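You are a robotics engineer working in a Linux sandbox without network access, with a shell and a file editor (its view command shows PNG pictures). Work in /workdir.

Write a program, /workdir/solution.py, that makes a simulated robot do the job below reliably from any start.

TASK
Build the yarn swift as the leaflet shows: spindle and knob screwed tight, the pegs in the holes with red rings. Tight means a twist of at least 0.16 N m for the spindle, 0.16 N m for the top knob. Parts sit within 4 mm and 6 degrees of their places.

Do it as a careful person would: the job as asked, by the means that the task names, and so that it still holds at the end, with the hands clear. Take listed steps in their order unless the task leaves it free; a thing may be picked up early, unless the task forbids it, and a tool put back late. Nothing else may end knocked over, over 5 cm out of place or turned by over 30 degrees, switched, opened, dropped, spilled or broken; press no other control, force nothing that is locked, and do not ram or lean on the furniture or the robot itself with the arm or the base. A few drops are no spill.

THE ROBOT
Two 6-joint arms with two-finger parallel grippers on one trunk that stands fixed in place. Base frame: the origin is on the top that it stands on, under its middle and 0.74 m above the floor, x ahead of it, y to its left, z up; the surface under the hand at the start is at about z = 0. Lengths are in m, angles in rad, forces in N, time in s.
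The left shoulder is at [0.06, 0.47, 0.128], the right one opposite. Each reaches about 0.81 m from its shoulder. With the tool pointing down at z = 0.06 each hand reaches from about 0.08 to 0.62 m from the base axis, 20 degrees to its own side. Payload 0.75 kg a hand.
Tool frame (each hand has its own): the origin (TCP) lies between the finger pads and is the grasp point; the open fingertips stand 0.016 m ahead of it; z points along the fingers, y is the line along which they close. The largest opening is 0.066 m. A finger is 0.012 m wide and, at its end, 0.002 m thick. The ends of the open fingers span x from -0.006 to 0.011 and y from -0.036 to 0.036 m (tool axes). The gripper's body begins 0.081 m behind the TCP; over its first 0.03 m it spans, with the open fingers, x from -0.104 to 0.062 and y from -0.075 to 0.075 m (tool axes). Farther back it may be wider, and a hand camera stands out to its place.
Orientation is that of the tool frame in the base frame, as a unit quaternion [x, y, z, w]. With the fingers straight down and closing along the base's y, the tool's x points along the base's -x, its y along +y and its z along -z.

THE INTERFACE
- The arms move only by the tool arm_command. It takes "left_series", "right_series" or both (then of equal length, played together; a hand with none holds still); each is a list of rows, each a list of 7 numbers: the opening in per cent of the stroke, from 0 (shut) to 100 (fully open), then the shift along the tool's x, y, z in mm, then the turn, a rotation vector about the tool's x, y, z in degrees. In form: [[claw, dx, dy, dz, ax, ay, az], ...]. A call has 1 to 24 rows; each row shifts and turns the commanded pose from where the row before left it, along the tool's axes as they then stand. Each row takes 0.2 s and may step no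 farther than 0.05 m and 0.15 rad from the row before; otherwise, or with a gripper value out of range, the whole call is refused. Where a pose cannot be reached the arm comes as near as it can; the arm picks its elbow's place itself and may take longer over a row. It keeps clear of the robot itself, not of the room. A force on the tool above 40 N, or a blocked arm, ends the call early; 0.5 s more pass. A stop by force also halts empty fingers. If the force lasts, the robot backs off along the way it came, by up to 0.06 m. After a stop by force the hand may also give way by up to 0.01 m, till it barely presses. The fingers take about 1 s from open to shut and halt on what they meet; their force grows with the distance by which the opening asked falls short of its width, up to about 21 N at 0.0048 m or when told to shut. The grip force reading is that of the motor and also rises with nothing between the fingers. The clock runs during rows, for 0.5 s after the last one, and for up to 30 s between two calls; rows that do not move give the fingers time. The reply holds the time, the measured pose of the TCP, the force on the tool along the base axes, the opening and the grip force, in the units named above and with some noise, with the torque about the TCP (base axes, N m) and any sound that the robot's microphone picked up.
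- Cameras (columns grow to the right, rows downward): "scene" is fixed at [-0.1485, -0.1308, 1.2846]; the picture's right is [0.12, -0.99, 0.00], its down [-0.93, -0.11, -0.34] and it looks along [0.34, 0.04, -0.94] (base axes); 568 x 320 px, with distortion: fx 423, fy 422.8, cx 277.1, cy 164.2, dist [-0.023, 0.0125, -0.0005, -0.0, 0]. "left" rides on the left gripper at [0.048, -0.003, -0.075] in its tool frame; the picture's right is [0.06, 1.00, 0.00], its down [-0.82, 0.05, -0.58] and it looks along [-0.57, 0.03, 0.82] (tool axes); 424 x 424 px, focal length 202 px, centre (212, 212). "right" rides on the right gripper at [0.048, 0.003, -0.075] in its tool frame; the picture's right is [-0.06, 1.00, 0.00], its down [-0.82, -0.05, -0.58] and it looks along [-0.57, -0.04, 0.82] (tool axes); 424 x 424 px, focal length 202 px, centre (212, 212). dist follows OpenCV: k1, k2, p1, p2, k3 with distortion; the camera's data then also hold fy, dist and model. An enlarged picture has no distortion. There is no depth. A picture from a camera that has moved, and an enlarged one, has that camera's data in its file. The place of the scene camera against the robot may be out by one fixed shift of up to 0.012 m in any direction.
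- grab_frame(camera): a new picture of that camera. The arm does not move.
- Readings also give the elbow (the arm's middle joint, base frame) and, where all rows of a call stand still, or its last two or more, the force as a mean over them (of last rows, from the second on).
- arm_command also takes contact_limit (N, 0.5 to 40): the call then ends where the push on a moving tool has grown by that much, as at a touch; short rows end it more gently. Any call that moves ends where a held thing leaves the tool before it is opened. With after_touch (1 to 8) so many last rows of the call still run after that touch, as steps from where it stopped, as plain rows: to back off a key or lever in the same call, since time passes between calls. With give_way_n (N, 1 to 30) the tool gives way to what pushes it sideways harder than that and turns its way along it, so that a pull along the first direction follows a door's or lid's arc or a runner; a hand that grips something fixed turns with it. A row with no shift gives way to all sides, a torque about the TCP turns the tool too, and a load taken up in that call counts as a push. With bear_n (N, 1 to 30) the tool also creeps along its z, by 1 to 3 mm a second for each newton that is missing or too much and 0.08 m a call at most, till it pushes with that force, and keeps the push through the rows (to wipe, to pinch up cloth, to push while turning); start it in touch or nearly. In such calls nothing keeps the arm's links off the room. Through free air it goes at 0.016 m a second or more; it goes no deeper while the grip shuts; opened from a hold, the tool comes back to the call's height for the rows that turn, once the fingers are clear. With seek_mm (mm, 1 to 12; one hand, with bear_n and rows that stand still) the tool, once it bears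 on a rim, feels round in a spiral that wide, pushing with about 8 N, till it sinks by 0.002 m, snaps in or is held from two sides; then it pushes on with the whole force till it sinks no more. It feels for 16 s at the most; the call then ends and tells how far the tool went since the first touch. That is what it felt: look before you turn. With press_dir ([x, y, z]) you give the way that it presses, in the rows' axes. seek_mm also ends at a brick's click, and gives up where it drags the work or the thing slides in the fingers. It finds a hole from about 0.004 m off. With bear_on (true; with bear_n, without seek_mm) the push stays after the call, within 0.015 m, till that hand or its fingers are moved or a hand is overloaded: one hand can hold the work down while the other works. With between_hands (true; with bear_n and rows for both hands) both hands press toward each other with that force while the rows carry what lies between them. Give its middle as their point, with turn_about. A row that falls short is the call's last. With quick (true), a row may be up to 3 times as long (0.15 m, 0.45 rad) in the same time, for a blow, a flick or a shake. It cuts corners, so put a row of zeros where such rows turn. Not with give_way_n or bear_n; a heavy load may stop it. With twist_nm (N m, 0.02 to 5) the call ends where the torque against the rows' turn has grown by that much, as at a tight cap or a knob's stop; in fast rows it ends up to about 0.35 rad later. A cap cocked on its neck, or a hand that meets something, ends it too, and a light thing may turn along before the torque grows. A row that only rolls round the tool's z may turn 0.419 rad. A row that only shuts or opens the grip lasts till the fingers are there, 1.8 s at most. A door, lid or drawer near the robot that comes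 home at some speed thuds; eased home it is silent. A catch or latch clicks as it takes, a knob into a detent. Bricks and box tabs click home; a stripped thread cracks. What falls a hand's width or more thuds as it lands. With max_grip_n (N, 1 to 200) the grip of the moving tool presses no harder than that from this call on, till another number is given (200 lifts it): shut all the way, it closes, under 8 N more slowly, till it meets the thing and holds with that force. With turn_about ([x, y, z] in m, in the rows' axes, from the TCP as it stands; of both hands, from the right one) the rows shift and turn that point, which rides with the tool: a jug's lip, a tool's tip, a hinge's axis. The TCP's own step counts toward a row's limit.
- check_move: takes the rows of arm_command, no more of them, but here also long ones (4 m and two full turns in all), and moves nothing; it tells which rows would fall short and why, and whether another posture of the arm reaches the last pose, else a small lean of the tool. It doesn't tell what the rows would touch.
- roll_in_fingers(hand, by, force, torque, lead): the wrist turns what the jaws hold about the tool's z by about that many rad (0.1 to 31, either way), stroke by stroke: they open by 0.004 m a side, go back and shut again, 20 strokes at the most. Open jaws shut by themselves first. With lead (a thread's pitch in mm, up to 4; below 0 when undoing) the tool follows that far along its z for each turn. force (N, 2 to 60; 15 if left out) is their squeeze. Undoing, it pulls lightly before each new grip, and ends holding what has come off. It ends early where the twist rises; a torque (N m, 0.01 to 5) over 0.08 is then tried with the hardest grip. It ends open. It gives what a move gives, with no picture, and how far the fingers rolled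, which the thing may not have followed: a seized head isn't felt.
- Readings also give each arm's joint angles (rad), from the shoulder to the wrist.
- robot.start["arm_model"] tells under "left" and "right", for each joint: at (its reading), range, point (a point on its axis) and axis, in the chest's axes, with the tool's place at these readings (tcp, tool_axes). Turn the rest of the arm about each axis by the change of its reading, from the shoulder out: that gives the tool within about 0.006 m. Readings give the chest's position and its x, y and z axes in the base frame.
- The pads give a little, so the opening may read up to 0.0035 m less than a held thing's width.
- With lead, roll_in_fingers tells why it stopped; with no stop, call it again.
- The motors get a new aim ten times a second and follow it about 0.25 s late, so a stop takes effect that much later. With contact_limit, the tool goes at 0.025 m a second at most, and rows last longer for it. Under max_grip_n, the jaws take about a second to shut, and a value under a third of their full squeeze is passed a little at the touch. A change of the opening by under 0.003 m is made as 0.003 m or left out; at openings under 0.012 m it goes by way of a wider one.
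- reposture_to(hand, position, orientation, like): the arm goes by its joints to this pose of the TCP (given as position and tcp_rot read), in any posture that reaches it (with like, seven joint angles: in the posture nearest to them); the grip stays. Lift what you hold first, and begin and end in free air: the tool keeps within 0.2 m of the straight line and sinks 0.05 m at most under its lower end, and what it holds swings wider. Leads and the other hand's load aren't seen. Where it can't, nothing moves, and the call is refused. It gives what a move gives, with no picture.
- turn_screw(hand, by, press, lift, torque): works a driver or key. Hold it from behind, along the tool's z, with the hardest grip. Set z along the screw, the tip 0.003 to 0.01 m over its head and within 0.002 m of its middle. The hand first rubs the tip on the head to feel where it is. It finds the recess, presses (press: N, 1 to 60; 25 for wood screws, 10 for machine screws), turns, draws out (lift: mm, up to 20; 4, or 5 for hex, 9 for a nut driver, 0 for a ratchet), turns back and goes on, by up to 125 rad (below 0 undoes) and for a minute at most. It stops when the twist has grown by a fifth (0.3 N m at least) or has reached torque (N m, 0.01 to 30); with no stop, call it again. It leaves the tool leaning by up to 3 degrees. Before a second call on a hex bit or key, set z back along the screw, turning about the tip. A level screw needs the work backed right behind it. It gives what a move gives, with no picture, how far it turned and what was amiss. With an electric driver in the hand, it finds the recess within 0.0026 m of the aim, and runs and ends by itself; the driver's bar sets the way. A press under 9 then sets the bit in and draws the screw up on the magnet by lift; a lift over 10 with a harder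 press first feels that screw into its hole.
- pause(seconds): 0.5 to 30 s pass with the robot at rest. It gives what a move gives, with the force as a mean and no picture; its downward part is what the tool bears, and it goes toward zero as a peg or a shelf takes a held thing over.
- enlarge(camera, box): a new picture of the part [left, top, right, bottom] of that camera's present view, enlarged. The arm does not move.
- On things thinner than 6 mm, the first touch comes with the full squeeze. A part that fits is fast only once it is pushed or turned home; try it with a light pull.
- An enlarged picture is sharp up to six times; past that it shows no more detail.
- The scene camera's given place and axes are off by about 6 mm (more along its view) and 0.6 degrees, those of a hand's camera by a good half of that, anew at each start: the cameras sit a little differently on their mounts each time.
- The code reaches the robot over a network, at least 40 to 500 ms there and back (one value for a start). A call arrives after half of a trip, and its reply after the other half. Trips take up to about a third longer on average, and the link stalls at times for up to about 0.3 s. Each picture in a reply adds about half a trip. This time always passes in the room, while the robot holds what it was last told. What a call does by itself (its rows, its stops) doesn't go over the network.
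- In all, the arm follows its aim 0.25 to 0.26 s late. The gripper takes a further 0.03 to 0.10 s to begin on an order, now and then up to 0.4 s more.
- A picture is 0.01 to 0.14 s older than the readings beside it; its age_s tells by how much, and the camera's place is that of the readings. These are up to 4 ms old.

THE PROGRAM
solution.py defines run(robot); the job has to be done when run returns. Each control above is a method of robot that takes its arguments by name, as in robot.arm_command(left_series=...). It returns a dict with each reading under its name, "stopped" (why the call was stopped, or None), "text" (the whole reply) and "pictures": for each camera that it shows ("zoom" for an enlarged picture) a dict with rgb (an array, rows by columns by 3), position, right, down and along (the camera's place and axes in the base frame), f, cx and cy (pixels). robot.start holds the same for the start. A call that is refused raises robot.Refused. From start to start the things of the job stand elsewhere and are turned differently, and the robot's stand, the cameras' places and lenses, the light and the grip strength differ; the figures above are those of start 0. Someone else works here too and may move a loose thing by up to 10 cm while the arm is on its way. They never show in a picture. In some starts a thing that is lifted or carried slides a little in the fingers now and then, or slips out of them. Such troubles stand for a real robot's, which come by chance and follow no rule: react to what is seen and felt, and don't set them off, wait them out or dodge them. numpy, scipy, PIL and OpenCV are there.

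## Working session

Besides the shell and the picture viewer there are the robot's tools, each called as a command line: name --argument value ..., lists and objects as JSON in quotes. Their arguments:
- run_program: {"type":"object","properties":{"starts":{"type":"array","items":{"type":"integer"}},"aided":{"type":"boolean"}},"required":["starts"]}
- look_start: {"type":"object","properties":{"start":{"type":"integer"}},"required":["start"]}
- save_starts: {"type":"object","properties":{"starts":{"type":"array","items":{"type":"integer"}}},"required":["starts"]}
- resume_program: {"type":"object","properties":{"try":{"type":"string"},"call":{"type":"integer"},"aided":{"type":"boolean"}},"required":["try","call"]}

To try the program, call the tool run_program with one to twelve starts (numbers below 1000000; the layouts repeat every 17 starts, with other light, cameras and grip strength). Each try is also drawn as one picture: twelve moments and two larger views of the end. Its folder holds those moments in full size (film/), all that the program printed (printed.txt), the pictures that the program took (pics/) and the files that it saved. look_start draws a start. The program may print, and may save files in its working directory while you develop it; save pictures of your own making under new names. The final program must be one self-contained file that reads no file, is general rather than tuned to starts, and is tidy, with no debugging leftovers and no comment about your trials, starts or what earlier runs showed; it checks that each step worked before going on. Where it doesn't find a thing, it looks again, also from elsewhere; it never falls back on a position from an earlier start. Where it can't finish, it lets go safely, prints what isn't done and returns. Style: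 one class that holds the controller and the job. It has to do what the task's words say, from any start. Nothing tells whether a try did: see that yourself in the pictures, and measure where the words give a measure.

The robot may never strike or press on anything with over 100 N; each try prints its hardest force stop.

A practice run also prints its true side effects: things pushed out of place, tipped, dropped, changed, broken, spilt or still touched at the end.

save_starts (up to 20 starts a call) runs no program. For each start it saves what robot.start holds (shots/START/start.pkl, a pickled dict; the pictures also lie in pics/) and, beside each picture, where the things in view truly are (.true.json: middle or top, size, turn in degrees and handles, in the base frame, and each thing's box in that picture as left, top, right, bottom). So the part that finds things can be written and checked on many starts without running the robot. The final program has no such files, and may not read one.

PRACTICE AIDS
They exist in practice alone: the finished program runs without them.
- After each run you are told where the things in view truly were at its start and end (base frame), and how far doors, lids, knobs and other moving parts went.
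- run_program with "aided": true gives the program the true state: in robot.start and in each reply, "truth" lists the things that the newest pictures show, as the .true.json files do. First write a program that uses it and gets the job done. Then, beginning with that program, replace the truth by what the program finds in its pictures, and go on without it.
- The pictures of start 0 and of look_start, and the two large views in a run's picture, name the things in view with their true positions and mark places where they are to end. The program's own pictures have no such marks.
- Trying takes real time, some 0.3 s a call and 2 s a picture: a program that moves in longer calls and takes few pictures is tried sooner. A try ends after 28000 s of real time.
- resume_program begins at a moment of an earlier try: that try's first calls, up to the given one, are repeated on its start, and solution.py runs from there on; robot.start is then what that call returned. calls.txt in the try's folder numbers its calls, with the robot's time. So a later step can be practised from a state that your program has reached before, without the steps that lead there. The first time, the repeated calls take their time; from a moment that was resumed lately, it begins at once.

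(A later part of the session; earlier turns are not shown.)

run_program --starts '[57,58,59,60,61,62,69,71]'

```text
start 57: the program ran to its end; ended at 1129 s after 594 calls; force stops 0; side effects: swift peg is still touched; picture: runs/030_start57/film.png
truly, at the start (base frame, m): swift foot middle [0.234, -0.088, 0.017], turned -93.0 degrees; thick washer middle [0.535, 0.091, 0.004], turned 118.0 degrees; pale arm middle [0.358, -0.064, 0.021], turned -92.0 degrees; dark arm middle [0.422, -0.066, 0.021], turned -92.0 degrees; yarn peg middle [0.187, 0.191, 0.061], turned 101.0 degrees; yarn peg middle [0.206, 0.093, 0.061], turned 101.0 degrees; yarn peg middle [0.21, -0.269, 0.061], turned 113.0 degrees; yarn peg middle [0.249, -0.361, 0.061], turned 113.0 degrees; spindle middle [0.361, 0.175, 0.015], turned -104.0 degrees; top knob middle [0.369, -0.418, 0.012], turned -24.0 degrees; spindle rack middle [0.196, 0.142, 0.012], turned -79.0 degrees; arm rest middle [0.39, -0.065, 0.006], turned -92.0 degrees; peg holder middle [0.229, -0.315, 0.012], turned -67.0 degrees; leaflet middle [0.586, -0.223, 0.133], turned -92.0 degrees; eye white middle [0.248, 0.479, 0.006], turned -90.0 degrees
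truly, at the end (base frame, m): swift foot middle [0.235, -0.126, 0.017], turned -103.0 degrees; thick washer middle [0.235, -0.126, 0.06], turned 39.0 degrees; pale arm middle [0.236, -0.126, 0.073], turned -146.0 degrees; dark arm middle [0.235, -0.126, 0.073], turned 124.0 degrees; yarn peg middle [0.187, 0.191, 0.061], turned 101.0 degrees; yarn peg middle [0.206, 0.093, 0.061], turned 101.0 degrees; yarn peg middle [0.111, -0.21, 0.119], turned 43.0 degrees; yarn peg middle [0.276, -0.535, 0.224], turned 79.0 degrees; spindle middle [0.235, -0.126, 0.059], turned -74.0 degrees; top knob middle [0.235, -0.126, 0.095], turned -171.0 degrees; iris middle [0.248, 0.58, 0.006], turned 90.0 degrees; eye white middle [0.248, 0.479, 0.006], turned -90.0 degrees; lid frame middle [0.363, 0.505, 0.015], turned -90.0 degrees; frame rest middle [0.363, 0.505, 0.005], turned -90.0 degrees; thumb nut middle [0.453, 0.55, 0.006], turned 90.0 degrees; peg holder middle [0.227, -0.316, 0.012], turned -68.0 degrees
While putting on the dark arm: the dark arm slipped out of the right hand
While tightening the knob: the knob has left its place
While setting a peg in the pale arm: the right arm can't get to its goal
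While setting a peg in the pale arm: the right arm can't get to its goal

start 58: the program ran to its end; ended at 1456 s after 764 calls; force stops 0; side effects: none; picture: runs/030_start58/film.png
truly, at the start (base frame, m): swift foot middle [0.188, -0.125, 0.017], turned 165.0 degrees; thick washer middle [0.279, 0.287, 0.004], turned 112.0 degrees; pale arm middle [0.399, -0.111, 0.021], turned -91.0 degrees; dark arm middle [0.462, -0.112, 0.021], turned -91.0 degrees; yarn peg middle [0.287, 0.157, 0.061], turned 106.0 degrees; yarn peg middle [0.315, 0.061, 0.061], turned 106.0 degrees; yarn peg middle [0.303, -0.291, 0.061], turned 95.0 degrees; yarn peg middle [0.311, -0.391, 0.061], turned 95.0 degrees; spindle middle [0.3, 0.002, 0.015], turned -9.0 degrees; top knob middle [0.223, -0.329, 0.012], turned 34.0 degrees; spindle rack middle [0.301, 0.109, 0.012], turned -74.0 degrees; arm rest middle [0.43, -0.111, 0.006], turned -91.0 degrees; peg holder middle [0.307, -0.341, 0.012], turned -85.0 degrees; leaflet middle [0.595, -0.1, 0.133], turned -90.0 degrees
truly, at the end (base frame, m): swift foot middle [0.188, -0.159, 0.017], turned 151.0 degrees; thick washer middle [0.188, -0.159, 0.06], turned -140.0 degrees; pale arm middle [0.188, -0.159, 0.073], turned -105.0 degrees; dark arm middle [0.188, -0.159, 0.073], turned -14.0 degrees; yarn peg middle [0.042, -0.121, 0.119], turned -175.0 degrees; yarn peg middle [0.333, -0.196, 0.119], turned 86.0 degrees; yarn peg middle [0.226, -0.014, 0.119], turned 138.0 degrees; yarn peg middle [0.15, -0.304, 0.119], turned 141.0 degrees; spindle middle [0.188, -0.159, 0.059], turned -55.0 degrees; top knob middle [0.188, -0.159, 0.095], turned 82.0 degrees; iris middle [0.248, 0.58, 0.006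], turned 90.0 degrees; eye white middle [0.248, 0.479, 0.006], turned -90.0 degrees; lid frame middle [0.363, 0.505, 0.015], turned -90.0 degrees; frame rest middle [0.363, 0.505, 0.005], turned -90.0 degrees; peg holder middle [0.306, -0.343, 0.012], turned -86.0 degrees; thumb nut middle [0.453, 0.55, 0.006], turned 90.0 degrees
While putting on the spindle: the spindle slipped out of the left hand
While setting a peg in the dark arm: no red ring is seen at an end of the dark arm

start 59: the program ran to its end; ended at 1400 s after 722 calls; force stops 0; side effects: none; picture: runs/030_start59/film.png
truly, at the start (base frame, m): swift foot middle [0.314, -0.141, 0.017], turned 175.0 degrees; thick washer middle [0.165, -0.046, 0.004], turned -35.0 degrees; pale arm middle [0.438, -0.134, 0.021], turned -89.0 degrees; dark arm middle [0.502, -0.134, 0.021], turned -89.0 degrees; yarn peg middle [0.343, 0.118, 0.061], turned 91.0 degrees; yarn peg middle [0.345, 0.018, 0.061], turned 91.0 degrees; yarn peg middle [0.269, -0.268, 0.061], turned 91.0 degrees; yarn peg middle [0.272, -0.368, 0.061], turned 91.0 degrees; spindle middle [0.302, 0.226, 0.015], turned -44.0 degrees; top knob middle [0.457, -0.382, 0.012], turned 104.0 degrees; spindle rack middle [0.344, 0.068, 0.012], turned -89.0 degrees; peg holder middle [0.271, -0.318, 0.012], turned -89.0 degrees; arm rest middle [0.47, -0.134, 0.006], turned -89.0 degrees; leaflet middle [0.641, -0.14, 0.133], turned -91.0 degrees
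truly, at the end (base frame, m): swift foot middle [0.299, -0.173, 0.017], turned 171.0 degrees; thick washer middle [0.299, -0.173, 0.06], turned 24.0 degrees; pale arm middle [0.299, -0.173, 0.073], turned -79.0 degrees; dark arm middle [0.299, -0.173, 0.073], turned 10.0 degrees; yarn peg middle [0.151, -0.2, 0.119], turned 135.0 degrees; yarn peg middle [0.447, -0.146, 0.119], turned -1.0 degrees; yarn peg middle [0.271, -0.025, 0.119], turned -159.0 degrees; yarn peg middle [0.326, -0.321, 0.119], turned 140.0 degrees; spindle middle [0.299, -0.173, 0.059], turned 166.0 degrees; top knob middle [0.299, -0.173, 0.095], turned -70.0 degrees; iris middle [0.298, 0.53, 0.006], turned 90.0 degrees; eye white middle [0.298, 0.429, 0.006], turned -90.0 degrees; lid frame middle [0.413, 0.455, 0.015], turned -90.0 degrees; frame rest middle [0.413, 0.455, 0.005], turned -90.0 degrees; oval plate middle [0.346, 0.73, 0.026], turned -90.0 degrees; peg holder middle [0.267, -0.325, 0.012], turned -89.0 degrees
While putting on the knob: the knob does not find its thread
While the last look: the peg is not in its place

start 60: the program ran to its end; ended at 1412 s after 673 calls; force stops 0; side effects: none; picture: runs/030_start60/film.png
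truly, at the start (base frame, m): swift foot middle [0.17, -0.121, 0.017], turned -70.0 degrees; thick washer middle [0.11, 0.23, 0.004], turned -90.0 degrees; pale arm middle [0.307, -0.168, 0.021], turned -91.0 degrees; dark arm middle [0.371, -0.169, 0.021], turned -91.0 degrees; yarn peg middle [0.203, 0.209, 0.061], turned 94.0 degrees; yarn peg middle [0.21, 0.109, 0.061], turned 94.0 degrees; yarn peg middle [0.148, -0.297, 0.061], turned 109.0 degrees; spindle middle [0.253, 0.219, 0.015], turned 81.0 degrees; top knob middle [0.294, -0.416, 0.012], turned 128.0 degrees; arm rest middle [0.339, -0.169, 0.006], turned -91.0 degrees; leaflet middle [0.544, -0.207, 0.133], turned -88.0 degrees; spindle rack middle [0.206, 0.159, 0.012], turned -86.0 degrees; peg holder middle [0.165, -0.344, 0.012], turned -71.0 degrees
truly, at the end (base frame, m): swift foot middle [0.182, -0.162, 0.017], turned -92.0 degrees; thick washer middle [0.182, -0.162, 0.06], turned -104.0 degrees; pale arm middle [0.182, -0.162, 0.073], turned -158.0 degrees; dark arm middle [0.182, -0.162, 0.074], turned -67.0 degrees; yarn peg middle [0.2, 0.207, 0.061], turned 95.0 degrees; yarn peg middle [0.241, -0.302, 0.113], turned 27.0 degrees; yarn peg middle [0.043, -0.22, 0.119], turned 57.0 degrees; spindle middle [0.182, -0.162, 0.059], turned -78.0 degrees; top knob middle [0.182, -0.162, 0.095], turned -30.0 degrees; lid frame middle [0.313, 0.505, 0.015], turned -90.0 degrees; spindle rack middle [0.204, 0.157, 0.012], turned -85.0 degrees; frame rest middle [0.313, 0.505, 0.005], turned -90.0 degrees; iris middle [0.198, 0.58, 0.006], turned 90.0 degrees; eye white middle [0.198, 0.479, 0.006], turned -90.0 degrees; arm rest middle [0.339, -0.169, 0.006], turned -90.0 degrees;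 thumb nut middle [0.403, 0.55, 0.006], turned 90.0 degrees
While putting on the washer: the washer does not go into its place
While putting on the dark arm: no free way for the right arm
While setting a peg in the dark arm: no red ring is seen at an end of the dark arm
While setting a peg in the dark arm: no red ring is seen at an end of the dark arm

start 61: the program ran to its end; ended at 996 s after 487 calls; force stops 0; side effects: none; picture: runs/030_start61/film.png
truly, at the start (base frame, m): swift foot middle [0.162, -0.055, 0.017], turned -73.0 degrees; thick washer middle [0.373, 0.206, 0.004], turned 163.0 degrees; pale arm middle [0.339, -0.043, 0.021], turned -91.0 degrees; dark arm middle [0.403, -0.044, 0.021], turned -91.0 degrees; yarn peg middle [0.251, 0.214, 0.061], turned 96.0 degrees; yarn peg middle [0.263, 0.114, 0.061], turned 96.0 degrees; yarn peg middle [0.231, -0.236, 0.061], turned 85.0 degrees; yarn peg middle [0.223, -0.336, 0.061], turned 85.0 degrees; spindle middle [0.195, 0.235, 0.015], turned 137.0 degrees; top knob middle [0.084, -0.265, 0.012], turned -113.0 degrees; spindle rack middle [0.257, 0.164, 0.012], turned -84.0 degrees; arm rest middle [0.371, -0.044, 0.006], turned -91.0 degrees; leaflet middle [0.541, -0.053, 0.133], turned -89.0 degrees; peg holder middle [0.227, -0.286, 0.012], turned -95.0 degrees
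truly, at the end (base frame, m): swift foot middle [0.179, -0.138, 0.017], turned -92.0 degrees; thick washer middle [0.289, -0.148, 0.015], turned -59.0 degrees; pale arm middle [0.157, 0.199, 0.009], turned 74.0 degrees; dark arm middle [0.414, -0.405, 0.009], turned 15.0 degrees; yarn peg middle [0.251, 0.214, 0.061], turned 96.0 degrees; yarn peg middle [0.263, 0.114, 0.061], turned 96.0 degrees; yarn peg middle [0.231, -0.237, 0.061], turned 86.0 degrees; yarn peg middle [0.224, -0.337, 0.061], turned 86.0 degrees; spindle middle [0.179, -0.138, 0.059], turned -98.0 degrees; top knob middle [0.084, -0.265, 0.012], turned -113.0 degrees; arm rest middle [0.371, -0.044, 0.006], turned -91.0 degrees; spindle rack middle [0.257, 0.164, 0.012], turned -84.0 degrees; leaflet middle [0.541, -0.053, 0.133], turned -89.0 degrees; peg holder middle [0.227, -0.287, 0.012], turned -94.0 degrees
While putting on the spindle: the spindle does not find its thread
While putting on the washer: the washer does not go into its place
While putting on the washer: the washer slipped out of the left hand
While putting on the washer: the washer is nowhere to be seen

start 62: the program ran to its end; ended at 1354 s after 749 calls; force stops 0; side effects: none; picture: runs/030_start62/film.png
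truly, at the start (base frame, m): swift foot middle [0.207, -0.074, 0.017], turned 88.0 degrees; thick washer middle [0.439, 0.219, 0.004], turned 41.0 degrees; pale arm middle [0.43, -0.112, 0.021], turned -89.0 degrees; dark arm middle [0.508, -0.092, 0.021], turned -90.0 degrees; yarn peg middle [0.21, 0.206, 0.061], turned 103.0 degrees; yarn peg middle [0.233, 0.109, 0.061], turned 103.0 degrees; yarn peg middle [0.336, -0.164, 0.061], turned 89.0 degrees; yarn peg middle [0.335, -0.264, 0.061], turned 89.0 degrees; spindle middle [0.19, 0.058, 0.015], turned 127.0 degrees; top knob middle [0.229, -0.219, 0.012], turned 134.0 degrees; peg holder middle [0.335, -0.214, 0.012], turned -91.0 degrees; spindle rack middle [0.221, 0.158, 0.012], turned -77.0 degrees; arm rest middle [0.475, -0.068, 0.006], turned -90.0 degrees; leaflet middle [0.648, -0.062, 0.133], turned -91.0 degrees
truly, at the end (base frame, m): swift foot middle [0.207, -0.118, 0.017], turned 79.0 degrees; thick washer middle [0.207, -0.117, 0.06], turned -9.0 degrees; pale arm middle [0.207, -0.117, 0.073], turned 98.0 degrees; dark arm middle [0.207, -0.117, 0.073], turned 8.0 degrees; yarn peg middle [0.187, 0.032, 0.119], turned 87.0 degrees; yarn peg middle [0.058, -0.137, 0.119], turned 125.0 degrees; yarn peg middle [0.356, -0.098, 0.119], turned 44.0 degrees; yarn peg middle [0.228, -0.266, 0.119], turned 108.0 degrees; top knob middle [0.207, -0.118, 0.095], turned 148.0 degrees; eye white middle [0.298, 0.529, 0.006], turned -90.0 degrees; iris middle [0.298, 0.63, 0.006], turned 90.0 degrees; lid frame middle [0.413, 0.555, 0.015], turned -90.0 degrees; frame rest middle [0.413, 0.555, 0.005], turned -90.0 degrees; thumb nut middle [0.503, 0.6, 0.006], turned 90.0 degrees; thumb nut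 middle [0.503, 0.66, 0.006], turned 90.0 degrees; oval plate middle [0.346, 0.83, 0.026], turned -90.0 degrees
While putting on the washer: the left fingers missed the washer
While putting on the knob: no free way for the right arm

start 69: the program ran to its end; ended at 1472 s after 676 calls; force stops 0; side effects: none; picture: runs/030_start69/film.png
truly, at the start (base frame, m): swift foot middle [0.269, -0.144, 0.017], turned -108.0 degrees; thick washer middle [0.099, -0.085, 0.004], turned 175.0 degrees; pale arm middle [0.426, -0.11, 0.021], turned -93.0 degrees; dark arm middle [0.488, -0.342, 0.016], turned 91.0 degrees; yarn peg middle [0.297, 0.117, 0.061], turned 99.0 degrees; yarn peg middle [0.313, 0.018, 0.061], turned 99.0 degrees; yarn peg middle [0.258, -0.303, 0.061], turned 114.0 degrees; yarn peg middle [0.298, -0.395, 0.061], turned 114.0 degrees; spindle middle [0.406, 0.176, 0.015], turned 12.0 degrees; top knob middle [0.37, -0.432, 0.012], turned 13.0 degrees; spindle rack middle [0.305, 0.068, 0.012], turned -81.0 degrees; arm rest middle [0.458, -0.111, 0.006], turned -93.0 degrees; peg holder middle [0.278, -0.349, 0.012], turned -66.0 degrees; leaflet middle [0.632, -0.157, 0.133], turned -92.0 degrees; eye white middle [0.298, 0.429, 0.006], turned -90.0 degrees
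truly, at the end (base frame, m): swift foot middle [0.295, -0.174, 0.017], turned -111.0 degrees; thick washer middle [0.295, -0.174, 0.06], turned -103.0 degrees; pale arm middle [0.295, -0.175, 0.073], turned 130.0 degrees; dark arm middle [0.294, -0.175, 0.073], turned 40.0 degrees; yarn peg middle [0.41, -0.079, 0.119], turned 74.0 degrees; yarn peg middle [0.179, -0.271, 0.119], turned -160.0 degrees; yarn peg middle [0.391, -0.289, 0.119], turned 122.0 degrees; spindle middle [0.295, -0.174, 0.059], turned -58.0 degrees; top knob middle [0.295, -0.174, 0.095], turned -147.0 degrees; iris middle [0.298, 0.53, 0.006], turned 90.0 degrees; eye white middle [0.298, 0.429, 0.006], turned -90.0 degrees; lid frame middle [0.413, 0.455, 0.015], turned -90.0 degrees; frame rest middle [0.413, 0.455, 0.005], turned -90.0 degrees; peg holder middle [0.275, -0.35, 0.012], turned -66.0 degrees; oval plate middle [0.346, 0.73, 0.026], turned -90.0 degrees; thumb nut middle [0.503, 0.5, 0.006], turned 90.0 degrees
While tightening the knob: the knob has left its place

start 71: the program ran to its end; ended at 1425 s after 622 calls; force stops 0; side effects: none; picture: runs/030_start71/film.png
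truly, at the start (base frame, m): swift foot middle [0.199, -0.082, 0.017], turned -98.0 degrees; thick washer middle [0.413, 0.193, 0.004], turned 162.0 degrees; pale arm middle [0.322, -0.142, 0.021], turned -92.0 degrees; dark arm middle [0.386, -0.145, 0.021], turned -92.0 degrees; yarn peg middle [0.121, 0.148, 0.061], turned 111.0 degrees; yarn peg middle [0.157, 0.055, 0.061], turned 111.0 degrees; yarn peg middle [0.228, -0.22, 0.061], turned 93.0 degrees; yarn peg middle [0.232, -0.32, 0.061], turned 93.0 degrees; spindle middle [0.136, 0.278, 0.015], turned 35.0 degrees; top knob middle [0.141, -0.213, 0.012], turned -96.0 degrees; spindle rack middle [0.139, 0.101, 0.012], turned -69.0 degrees; peg holder middle [0.23, -0.27, 0.012], turned -87.0 degrees; arm rest middle [0.354, -0.143, 0.006], turned -92.0 degrees; leaflet middle [0.546, -0.073, 0.133], turned -92.0 degrees
truly, at the end (base frame, m): swift foot middle [0.192, -0.117, 0.017], turned -93.0 degrees; pale arm middle [0.193, -0.117, 0.073], turned -53.0 degrees; dark arm middle [0.193, -0.117, 0.073], turned -143.0 degrees; yarn peg middle [0.121, 0.148, 0.061], turned 111.0 degrees; yarn peg middle [0.157, 0.055, 0.061], turned 111.0 degrees; yarn peg middle [0.228, -0.221, 0.061], turned 92.0 degrees; yarn peg middle [0.283, -0.237, 0.119], turned 106.0 degrees; peg holder middle [0.23, -0.27, 0.012], turned -88.0 degrees; spindle rack middle [0.139, 0.101, 0.012], turned -69.0 degrees; lid frame middle [0.313, 0.555, 0.015], turned -90.0 degrees; frame rest middle [0.313, 0.555, 0.005], turned -90.0 degrees; eye white middle [0.198, 0.529, 0.006], turned -90.0 degrees; arm rest middle [0.356, -0.144, 0.006], turned -93.0 degrees; iris middle [0.198, 0.63, 0.006], turned 90.0 degrees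; thumb nut middle [0.403, 0.6, 0.006], turned 90.0 degrees; thumb nut middle [0.403, 0.66, 0.006], turned 90.0 degrees
While putting on the washer: the washer does not go into its place
While putting on the pale arm: the pale arm slipped out of the right hand
While setting a peg in the pale arm: the peg is not in its place
While setting a peg in the pale arm: the peg could not be measured
```

```bash
cd /workdir; ls; wc -l src/*.py; grep -n "=====\|TROUBLE" runs/030_*/out.txt | cut -c1-170
```

```text
dev
pics
runs
shots
solution.py
src
start0
tools
view
   188 src/a_geometry.py
   159 src/b_shapes.py
    51 src/c_vision.py
    88 src/c_x.py
   198 src/c_y.py
   409 src/d_motion.py
   130 src/e_find.py
   191 src/f_plan.py
   116 src/g_handle.py
   418 src/h_job.py
    48 src/i_run.py
  1996 total
runs/030_start57/out.txt:1:0 0 ===== finding the parts real 0 cpu 0
runs/030_start57/out.txt:16:62 103 ===== putting on the spindle real 163 cpu 17
runs/030_start57/out.txt:44:117 233 ===== tightening the spindle real 338 cpu 22
runs/030_start57/out.txt:114:211 419 ===== putting on the washer real 580 cpu 25
runs/030_start57/out.txt:134:255 504 ===== putting on the pale arm real 711 cpu 27
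runs/030_start57/out.txt:153:306 602 ===== putting on the dark arm real 856 cpu 50
runs/030_start57/out.txt:164:329 640 TROUBLE the dark arm slipped out of the right hand
runs/030_start57/out.txt:165:329 640 ===== putting on the dark arm real 915 cpu 54
runs/030_start57/out.txt:184:381 739 ===== putting on the knob real 1076 cpu 67
runs/030_start57/out.txt:206:421 813 ===== tightening the knob real 1210 cpu 71
runs/030_start57/out.txt:227:455 882 TROUBLE the knob has left its place
runs/030_start57/out.txt:228:457 886 ===== tightening the knob real 1337 cpu 73
runs/030_start57/out.txt:279:526 1018 ===== setting a peg in the pale arm real 1588 cpu 75
runs/030_start57/out.txt:297:562 1070 ===== setting a peg in the pale arm real 1674 cpu 79
runs/030_start57/out.txt:308:584 1106 TROUBLE the right arm can't get to its goal
runs/030_start57/out.txt:309:584 1106 ===== setting a peg in the pale arm real 1729 cpu 82
runs/030_start57/out.txt:312:594 1129 TROUBLE the right arm can't get to its goal
runs/030_start57/out.txt:313:594 1129 ===== setting a peg in the pale arm real 1775 cpu 85
runs/030_start58/out.txt:1:0 0 ===== finding the parts real 0 cpu 0
runs/030_start58/out.txt:16:62 102 ===== putting on the spindle real 177 cpu 20
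runs/030_start58/out.txt:36:108 235 TROUBLE the spindle slipped out of the left hand
runs/030_start58/out.txt:37:108 235 ===== putting on the spindle real 327 cpu 31
runs/030_start58/out.txt:77:206 446 ===== tightening the spindle real 593 cpu 47
runs/030_start58/out.txt:145:298 628 ===== putting on the washer real 868 cpu 50
runs/030_start58/out.txt:164:342 710 ===== putting on the pale arm real 1001 cpu 52
runs/030_start58/out.txt:187:397 815 ===== putting on the dark arm real 1166 cpu 71
runs/030_start58/out.txt:205:441 885 ===== putting on the knob real 1284 cpu 74
runs/030_start58/out.txt:227:482 958 ===== tightening the knob real 1421 cpu 79
runs/030_start58/out.txt:289:572 1132 ===== setting a peg in the pale arm real 1757 cpu 82
runs/030_start58/out.txt:308:609 1188 ===== setting a peg in the pale arm real 1855 cpu 87
runs/030_start58/out.txt:326:645 1243 ===== setting a peg in the dark arm real 1951 cpu 91
runs/030_start58/out.txt:343:686 1320 ===== setting a peg in the dark arm real 2076 cpu 96
runs/030_start58/out.txt:348:699 1338 TROUBLE no red ring is seen at an end of the dark arm
runs/030_start58/out.txt:349:699 1338 ===== setting a peg in the dark arm real 2108 cpu 98
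runs/030_start58/out.txt:367:740 1413 ===== the last look real 2249 cpu 102
runs/030_start58/out.txt:373:764 1456 ===== done real 2313 cpu 105
runs/030_start59/out.txt:1:0 0 ===== finding the parts real 0 cpu 0
runs/030_start59/out.txt:16:62 106 ===== putting on the spindle real 185 cpu 22
runs/030_start59/out.txt:49:120 256 ===== tightening the spindle real 367 cpu 28
runs/030_start59/out.txt:113:209 441 ===== putting on the washer real 601 cpu 30
runs/030_start59/out.txt:129:244 500 ===== putting on the pale arm real 688 cpu 33
runs/030_start59/out.txt:153:298 607 ===== putting on the dark arm real 853 cpu 60
runs/030_start59/out.txt:171:341 684 ===== putting on the knob real 994 cpu 64
runs/030_start59/out.txt:190:376 751 TROUBLE the knob does not find its thread
runs/030_start59/out.txt:191:378 753 ===== putting on the knob real 1119 cpu 69
runs/030_start59/out.txt:207:412 827 ===== tightening the knob real 1260 cpu 71
runs/030_start59/out.txt:282:512 1029 ===== setting a peg in the pale arm real 1664 cpu 75
runs/030_start59/out.txt:302:550 1087 ===== setting a peg in the pale arm real 1759 cpu 79
runs/030_start59/out.txt:320:586 1144 ===== setting a peg in the dark arm real 1858 cpu 85
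runs/030_start59/out.txt:340:629 1228 ===== setting a peg in the dark arm real 2002 cpu 89
runs/030_start59/out.txt:359:674 1315 ===== the last look real 2155 cpu 94
runs/030_start59/out.txt:364:689 1340 TROUBLE the peg is not in its place
runs/030_start59/out.txt:365:689 1340 ===== setting a peg in the pale arm real 2209 cpu 96
runs/030_start59/out.txt:368:699 1355 ===== the last look real 2231 cpu 99
runs/030_start59/out.txt:374:722 1399 ===== done real 2295 cpu 103
runs/030_start60/out.txt:1:0 0 ===== finding the parts real 0 cpu 0
runs/030_start60/out.txt:16:62 113 ===== putting on the spindle real 186 cpu 22
runs/030_start60/out.txt:52:138 306 ===== tightening the spindle real 415 cpu 35
runs/030_start60/out.txt:119:228 507 ===== putting on the washer real 676 cpu 38
runs/030_start60/out.txt:138:266 599 TROUBLE the washer does not go into its place
runs/030_start60/out.txt:139:268 602 ===== putting on the washer real 805 cpu 41
runs/030_start60/out.txt:154:301 674 ===== putting on the pale arm real 914 cpu 43
runs/030_start60/out.txt:172:349 774 ===== putting on the dark arm real 1066 cpu 60
runs/030_start60/out.txt:182:371 811 TROUBLE no free way for the right arm
runs/030_start60/out.txt:183:376 821 ===== putting on the dark arm real 1133 cpu 65
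runs/030_start60/out.txt:192:400 872 ===== putting on the knob real 1229 cpu 67
runs/030_start60/out.txt:213:439 953 ===== tightening the knob real 1365 cpu 72
runs/030_start60/out.txt:280:531 1149 ===== setting a peg in the pale arm real 1734 cpu 75
runs/030_start60/out.txt:300:570 1216 ===== setting a peg in the pale arm real 1852 cpu 79
runs/030_start60/out.txt:316:604 1273 ===== setting a peg in the dark arm real 1945 cpu 83
runs/030_start60/out.txt:335:645 1358 ===== setting a peg in the dark arm real 2081 cpu 87
runs/030_start60/out.txt:341:661 1392 TROUBLE no red ring is seen at an end of the dark arm
runs/030_start60/out.txt:342:661 1392 ===== setting a peg in the dark arm real 2134 cpu 89
runs/030_start60/out.txt:347:673 1411 TROUBLE no red ring is seen at an end of the dark arm
runs/030_start60/out.txt:348:673 1411 ===== setting a peg in the dark arm real 2166 cpu 91
runs/030_start61/out.txt:1:0 0 ===== finding the parts real 0 cpu 0
runs/030_start61/out.txt:16:62 100 ===== putting on the spindle real 189 cpu 30
runs/030_start61/out.txt:54:152 322 TROUBLE the spindle does not find its thread
runs/030_start61/out.txt:55:154 324 ===== putting on the spindle real 457 cpu 50
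runs/030_start61/out.txt:72:186 396 ===== tightening the spindle real 546 cpu 52
runs/030_start61/out.txt:144:282 584 ===== putting on the washer real 813 cpu 55
runs/030_start61/out.txt:164:322 665 TROUBLE the washer does not go into its place
runs/030_start61/out.txt:165:326 670 ===== putting on the washer real 935 cpu 58
runs/030_start61/out.txt:171:339 702 TROUBLE the washer slipped out of the left hand
runs/030_start61/out.txt:172:339 702 ===== putting on the washer real 991 cpu 60
runs/030_start61/out.txt:197:487 995 TROUBLE the washer is nowhere to be seen
runs/030_start61/out.txt:198:487 995 ===== putting on the washer real 1358 cpu 76
runs/030_start62/out.txt:1:0 0 ===== finding the parts real 0 cpu 0
runs/030_start62/out.txt:16:62 96 ===== putting on the spindle real 181 cpu 21
runs/030_start62/out.txt:48:124 247 ===== tightening the spindle real 366 cpu 30
runs/030_start62/out.txt:120:221 424 ===== putting on the washer real 594 cpu 32
runs/030_start62/out.txt:129:241 462 TROUBLE the left fingers missed the washer
runs/030_start62/out.txt:130:243 464 ===== putting on the washer real 643 cpu 35
runs/030_start62/out.txt:153:298 562 ===== putting on the pale arm real 773 cpu 39
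runs/030_start62/out.txt:171:348 655 ===== putting on the dark arm real 910 cpu 60
runs/030_start62/out.txt:188:388 715 ===== putting on the knob real 1009 cpu 64
runs/030_start62/out.txt:198:409 755 TROUBLE no free way for the right arm
runs/030_start62/out.txt:199:414 763 ===== putting on the knob real 1084 cpu 71
runs/030_start62/out.txt:224:468 864 ===== tightening the knob real 1262 cpu 76
runs/030_start62/out.txt:295:565 1039 ===== setting a peg in the pale arm real 1628 cpu 79
runs/030_start62/out.txt:313:602 1090 ===== setting a peg in the pale arm real 1715 cpu 83
runs/030_start62/out.txt:331:640 1153 ===== setting a peg in the dark arm real 1826 cpu 88
runs/030_start62/out.txt:348:676 1212 ===== setting a peg in the dark arm real 1918 cpu 93
runs/030_start62/out.txt:366:722 1297 ===== the last look real 2041 cpu 98
runs/030_start62/out.txt:372:749 1354 ===== done real 2117 cpu 102
runs/030_start69/out.txt:1:0 0 ===== finding the parts real 0 cpu 0
runs/030_start69/out.txt:16:62 124 ===== putting on the spindle real 199 cpu 21
runs/030_start69/out.txt:43:116 274 ===== tightening the spindle real 376 cpu 27
runs/030_start69/out.txt:108:206 480 ===== putting on the washer real 636 cpu 29
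runs/030_start69/out.txt:125:245 552 ===== putting on the pale arm real 737 cpu 31
runs/030_start69/out.txt:143:296 669 ===== putting on the dark arm real 910 cpu 58
runs/030_start69/out.txt:159:333 739 ===== putting on the knob real 1019 cpu 63
runs/030_start69/out.txt:181:373 828 ===== tightening the knob real 1175 cpu 68
runs/030_start69/out.txt:194:397 884 TROUBLE the knob has left its place
runs/030_start69/out.txt:195:399 888 ===== tightening the knob real 1267 cpu 69
runs/030_start69/out.txt:256:486 1076 ===== setting a peg in the pale arm real 1614 cpu 76
runs/030_start69/out.txt:275:523 1142 ===== setting a peg in the pale arm real 1718 cpu 79
runs/030_start69/out.txt:292:558 1210 ===== setting a peg in the dark arm real 1823 cpu 85
runs/030_start69/out.txt:314:609 1326 ===== setting a peg in the dark arm real 2009 cpu 89
runs/030_start69/out.txt:333:652 1420 ===== the last look real 2182 cpu 93
runs/030_start69/out.txt:339:676 1472 ===== done real 2244 cpu 97
runs/030_start71/out.txt:1:0 0 ===== finding the parts real 0 cpu 0
runs/030_start71/out.txt:16:62 128 ===== putting on the spindle real 189 cpu 23
runs/030_start71/out.txt:43:115 286 ===== tightening the spindle real 364 cpu 28
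runs/030_start71/out.txt:115:211 509 ===== putting on the washer real 648 cpu 31
runs/030_start71/out.txt:134:251 608 TROUBLE the washer does not go into its place
runs/030_start71/out.txt:135:254 613 ===== putting on the washer real 790 cpu 34
runs/030_start71/out.txt:143:279 671 ===== putting on the pale arm real 876 cpu 36
runs/030_start71/out.txt:157:314 757 TROUBLE the pale arm slipped out of the right hand
runs/030_start71/out.txt:158:314 757 ===== putting on the pale arm real 986 cpu 50
runs/030_start71/out.txt:178:365 858 ===== putting on the dark arm real 1133 cpu 62
runs/030_start71/out.txt:192:402 922 ===== putting on the knob real 1225 cpu 65
runs/030_start71/out.txt:214:441 1006 ===== tightening the knob real 1362 cpu 70
runs/030_start71/out.txt:277:531 1220 ===== setting a peg in the pale arm real 1758 cpu 73
runs/030_start71/out.txt:294:566 1287 ===== setting a peg in the pale arm real 1863 cpu 79
runs/030_start71/out.txt:301:587 1332 TROUBLE the peg is not in its place
runs/030_start71/out.txt:302:587 1332 ===== setting a peg in the pale arm real 1924 cpu 84
runs/030_start71/out.txt:314:622 1424 TROUBLE the peg could not be measured
runs/030_start71/out.txt:315:622 1424 ===== setting a peg in the pale arm real 2043 cpu 92
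```

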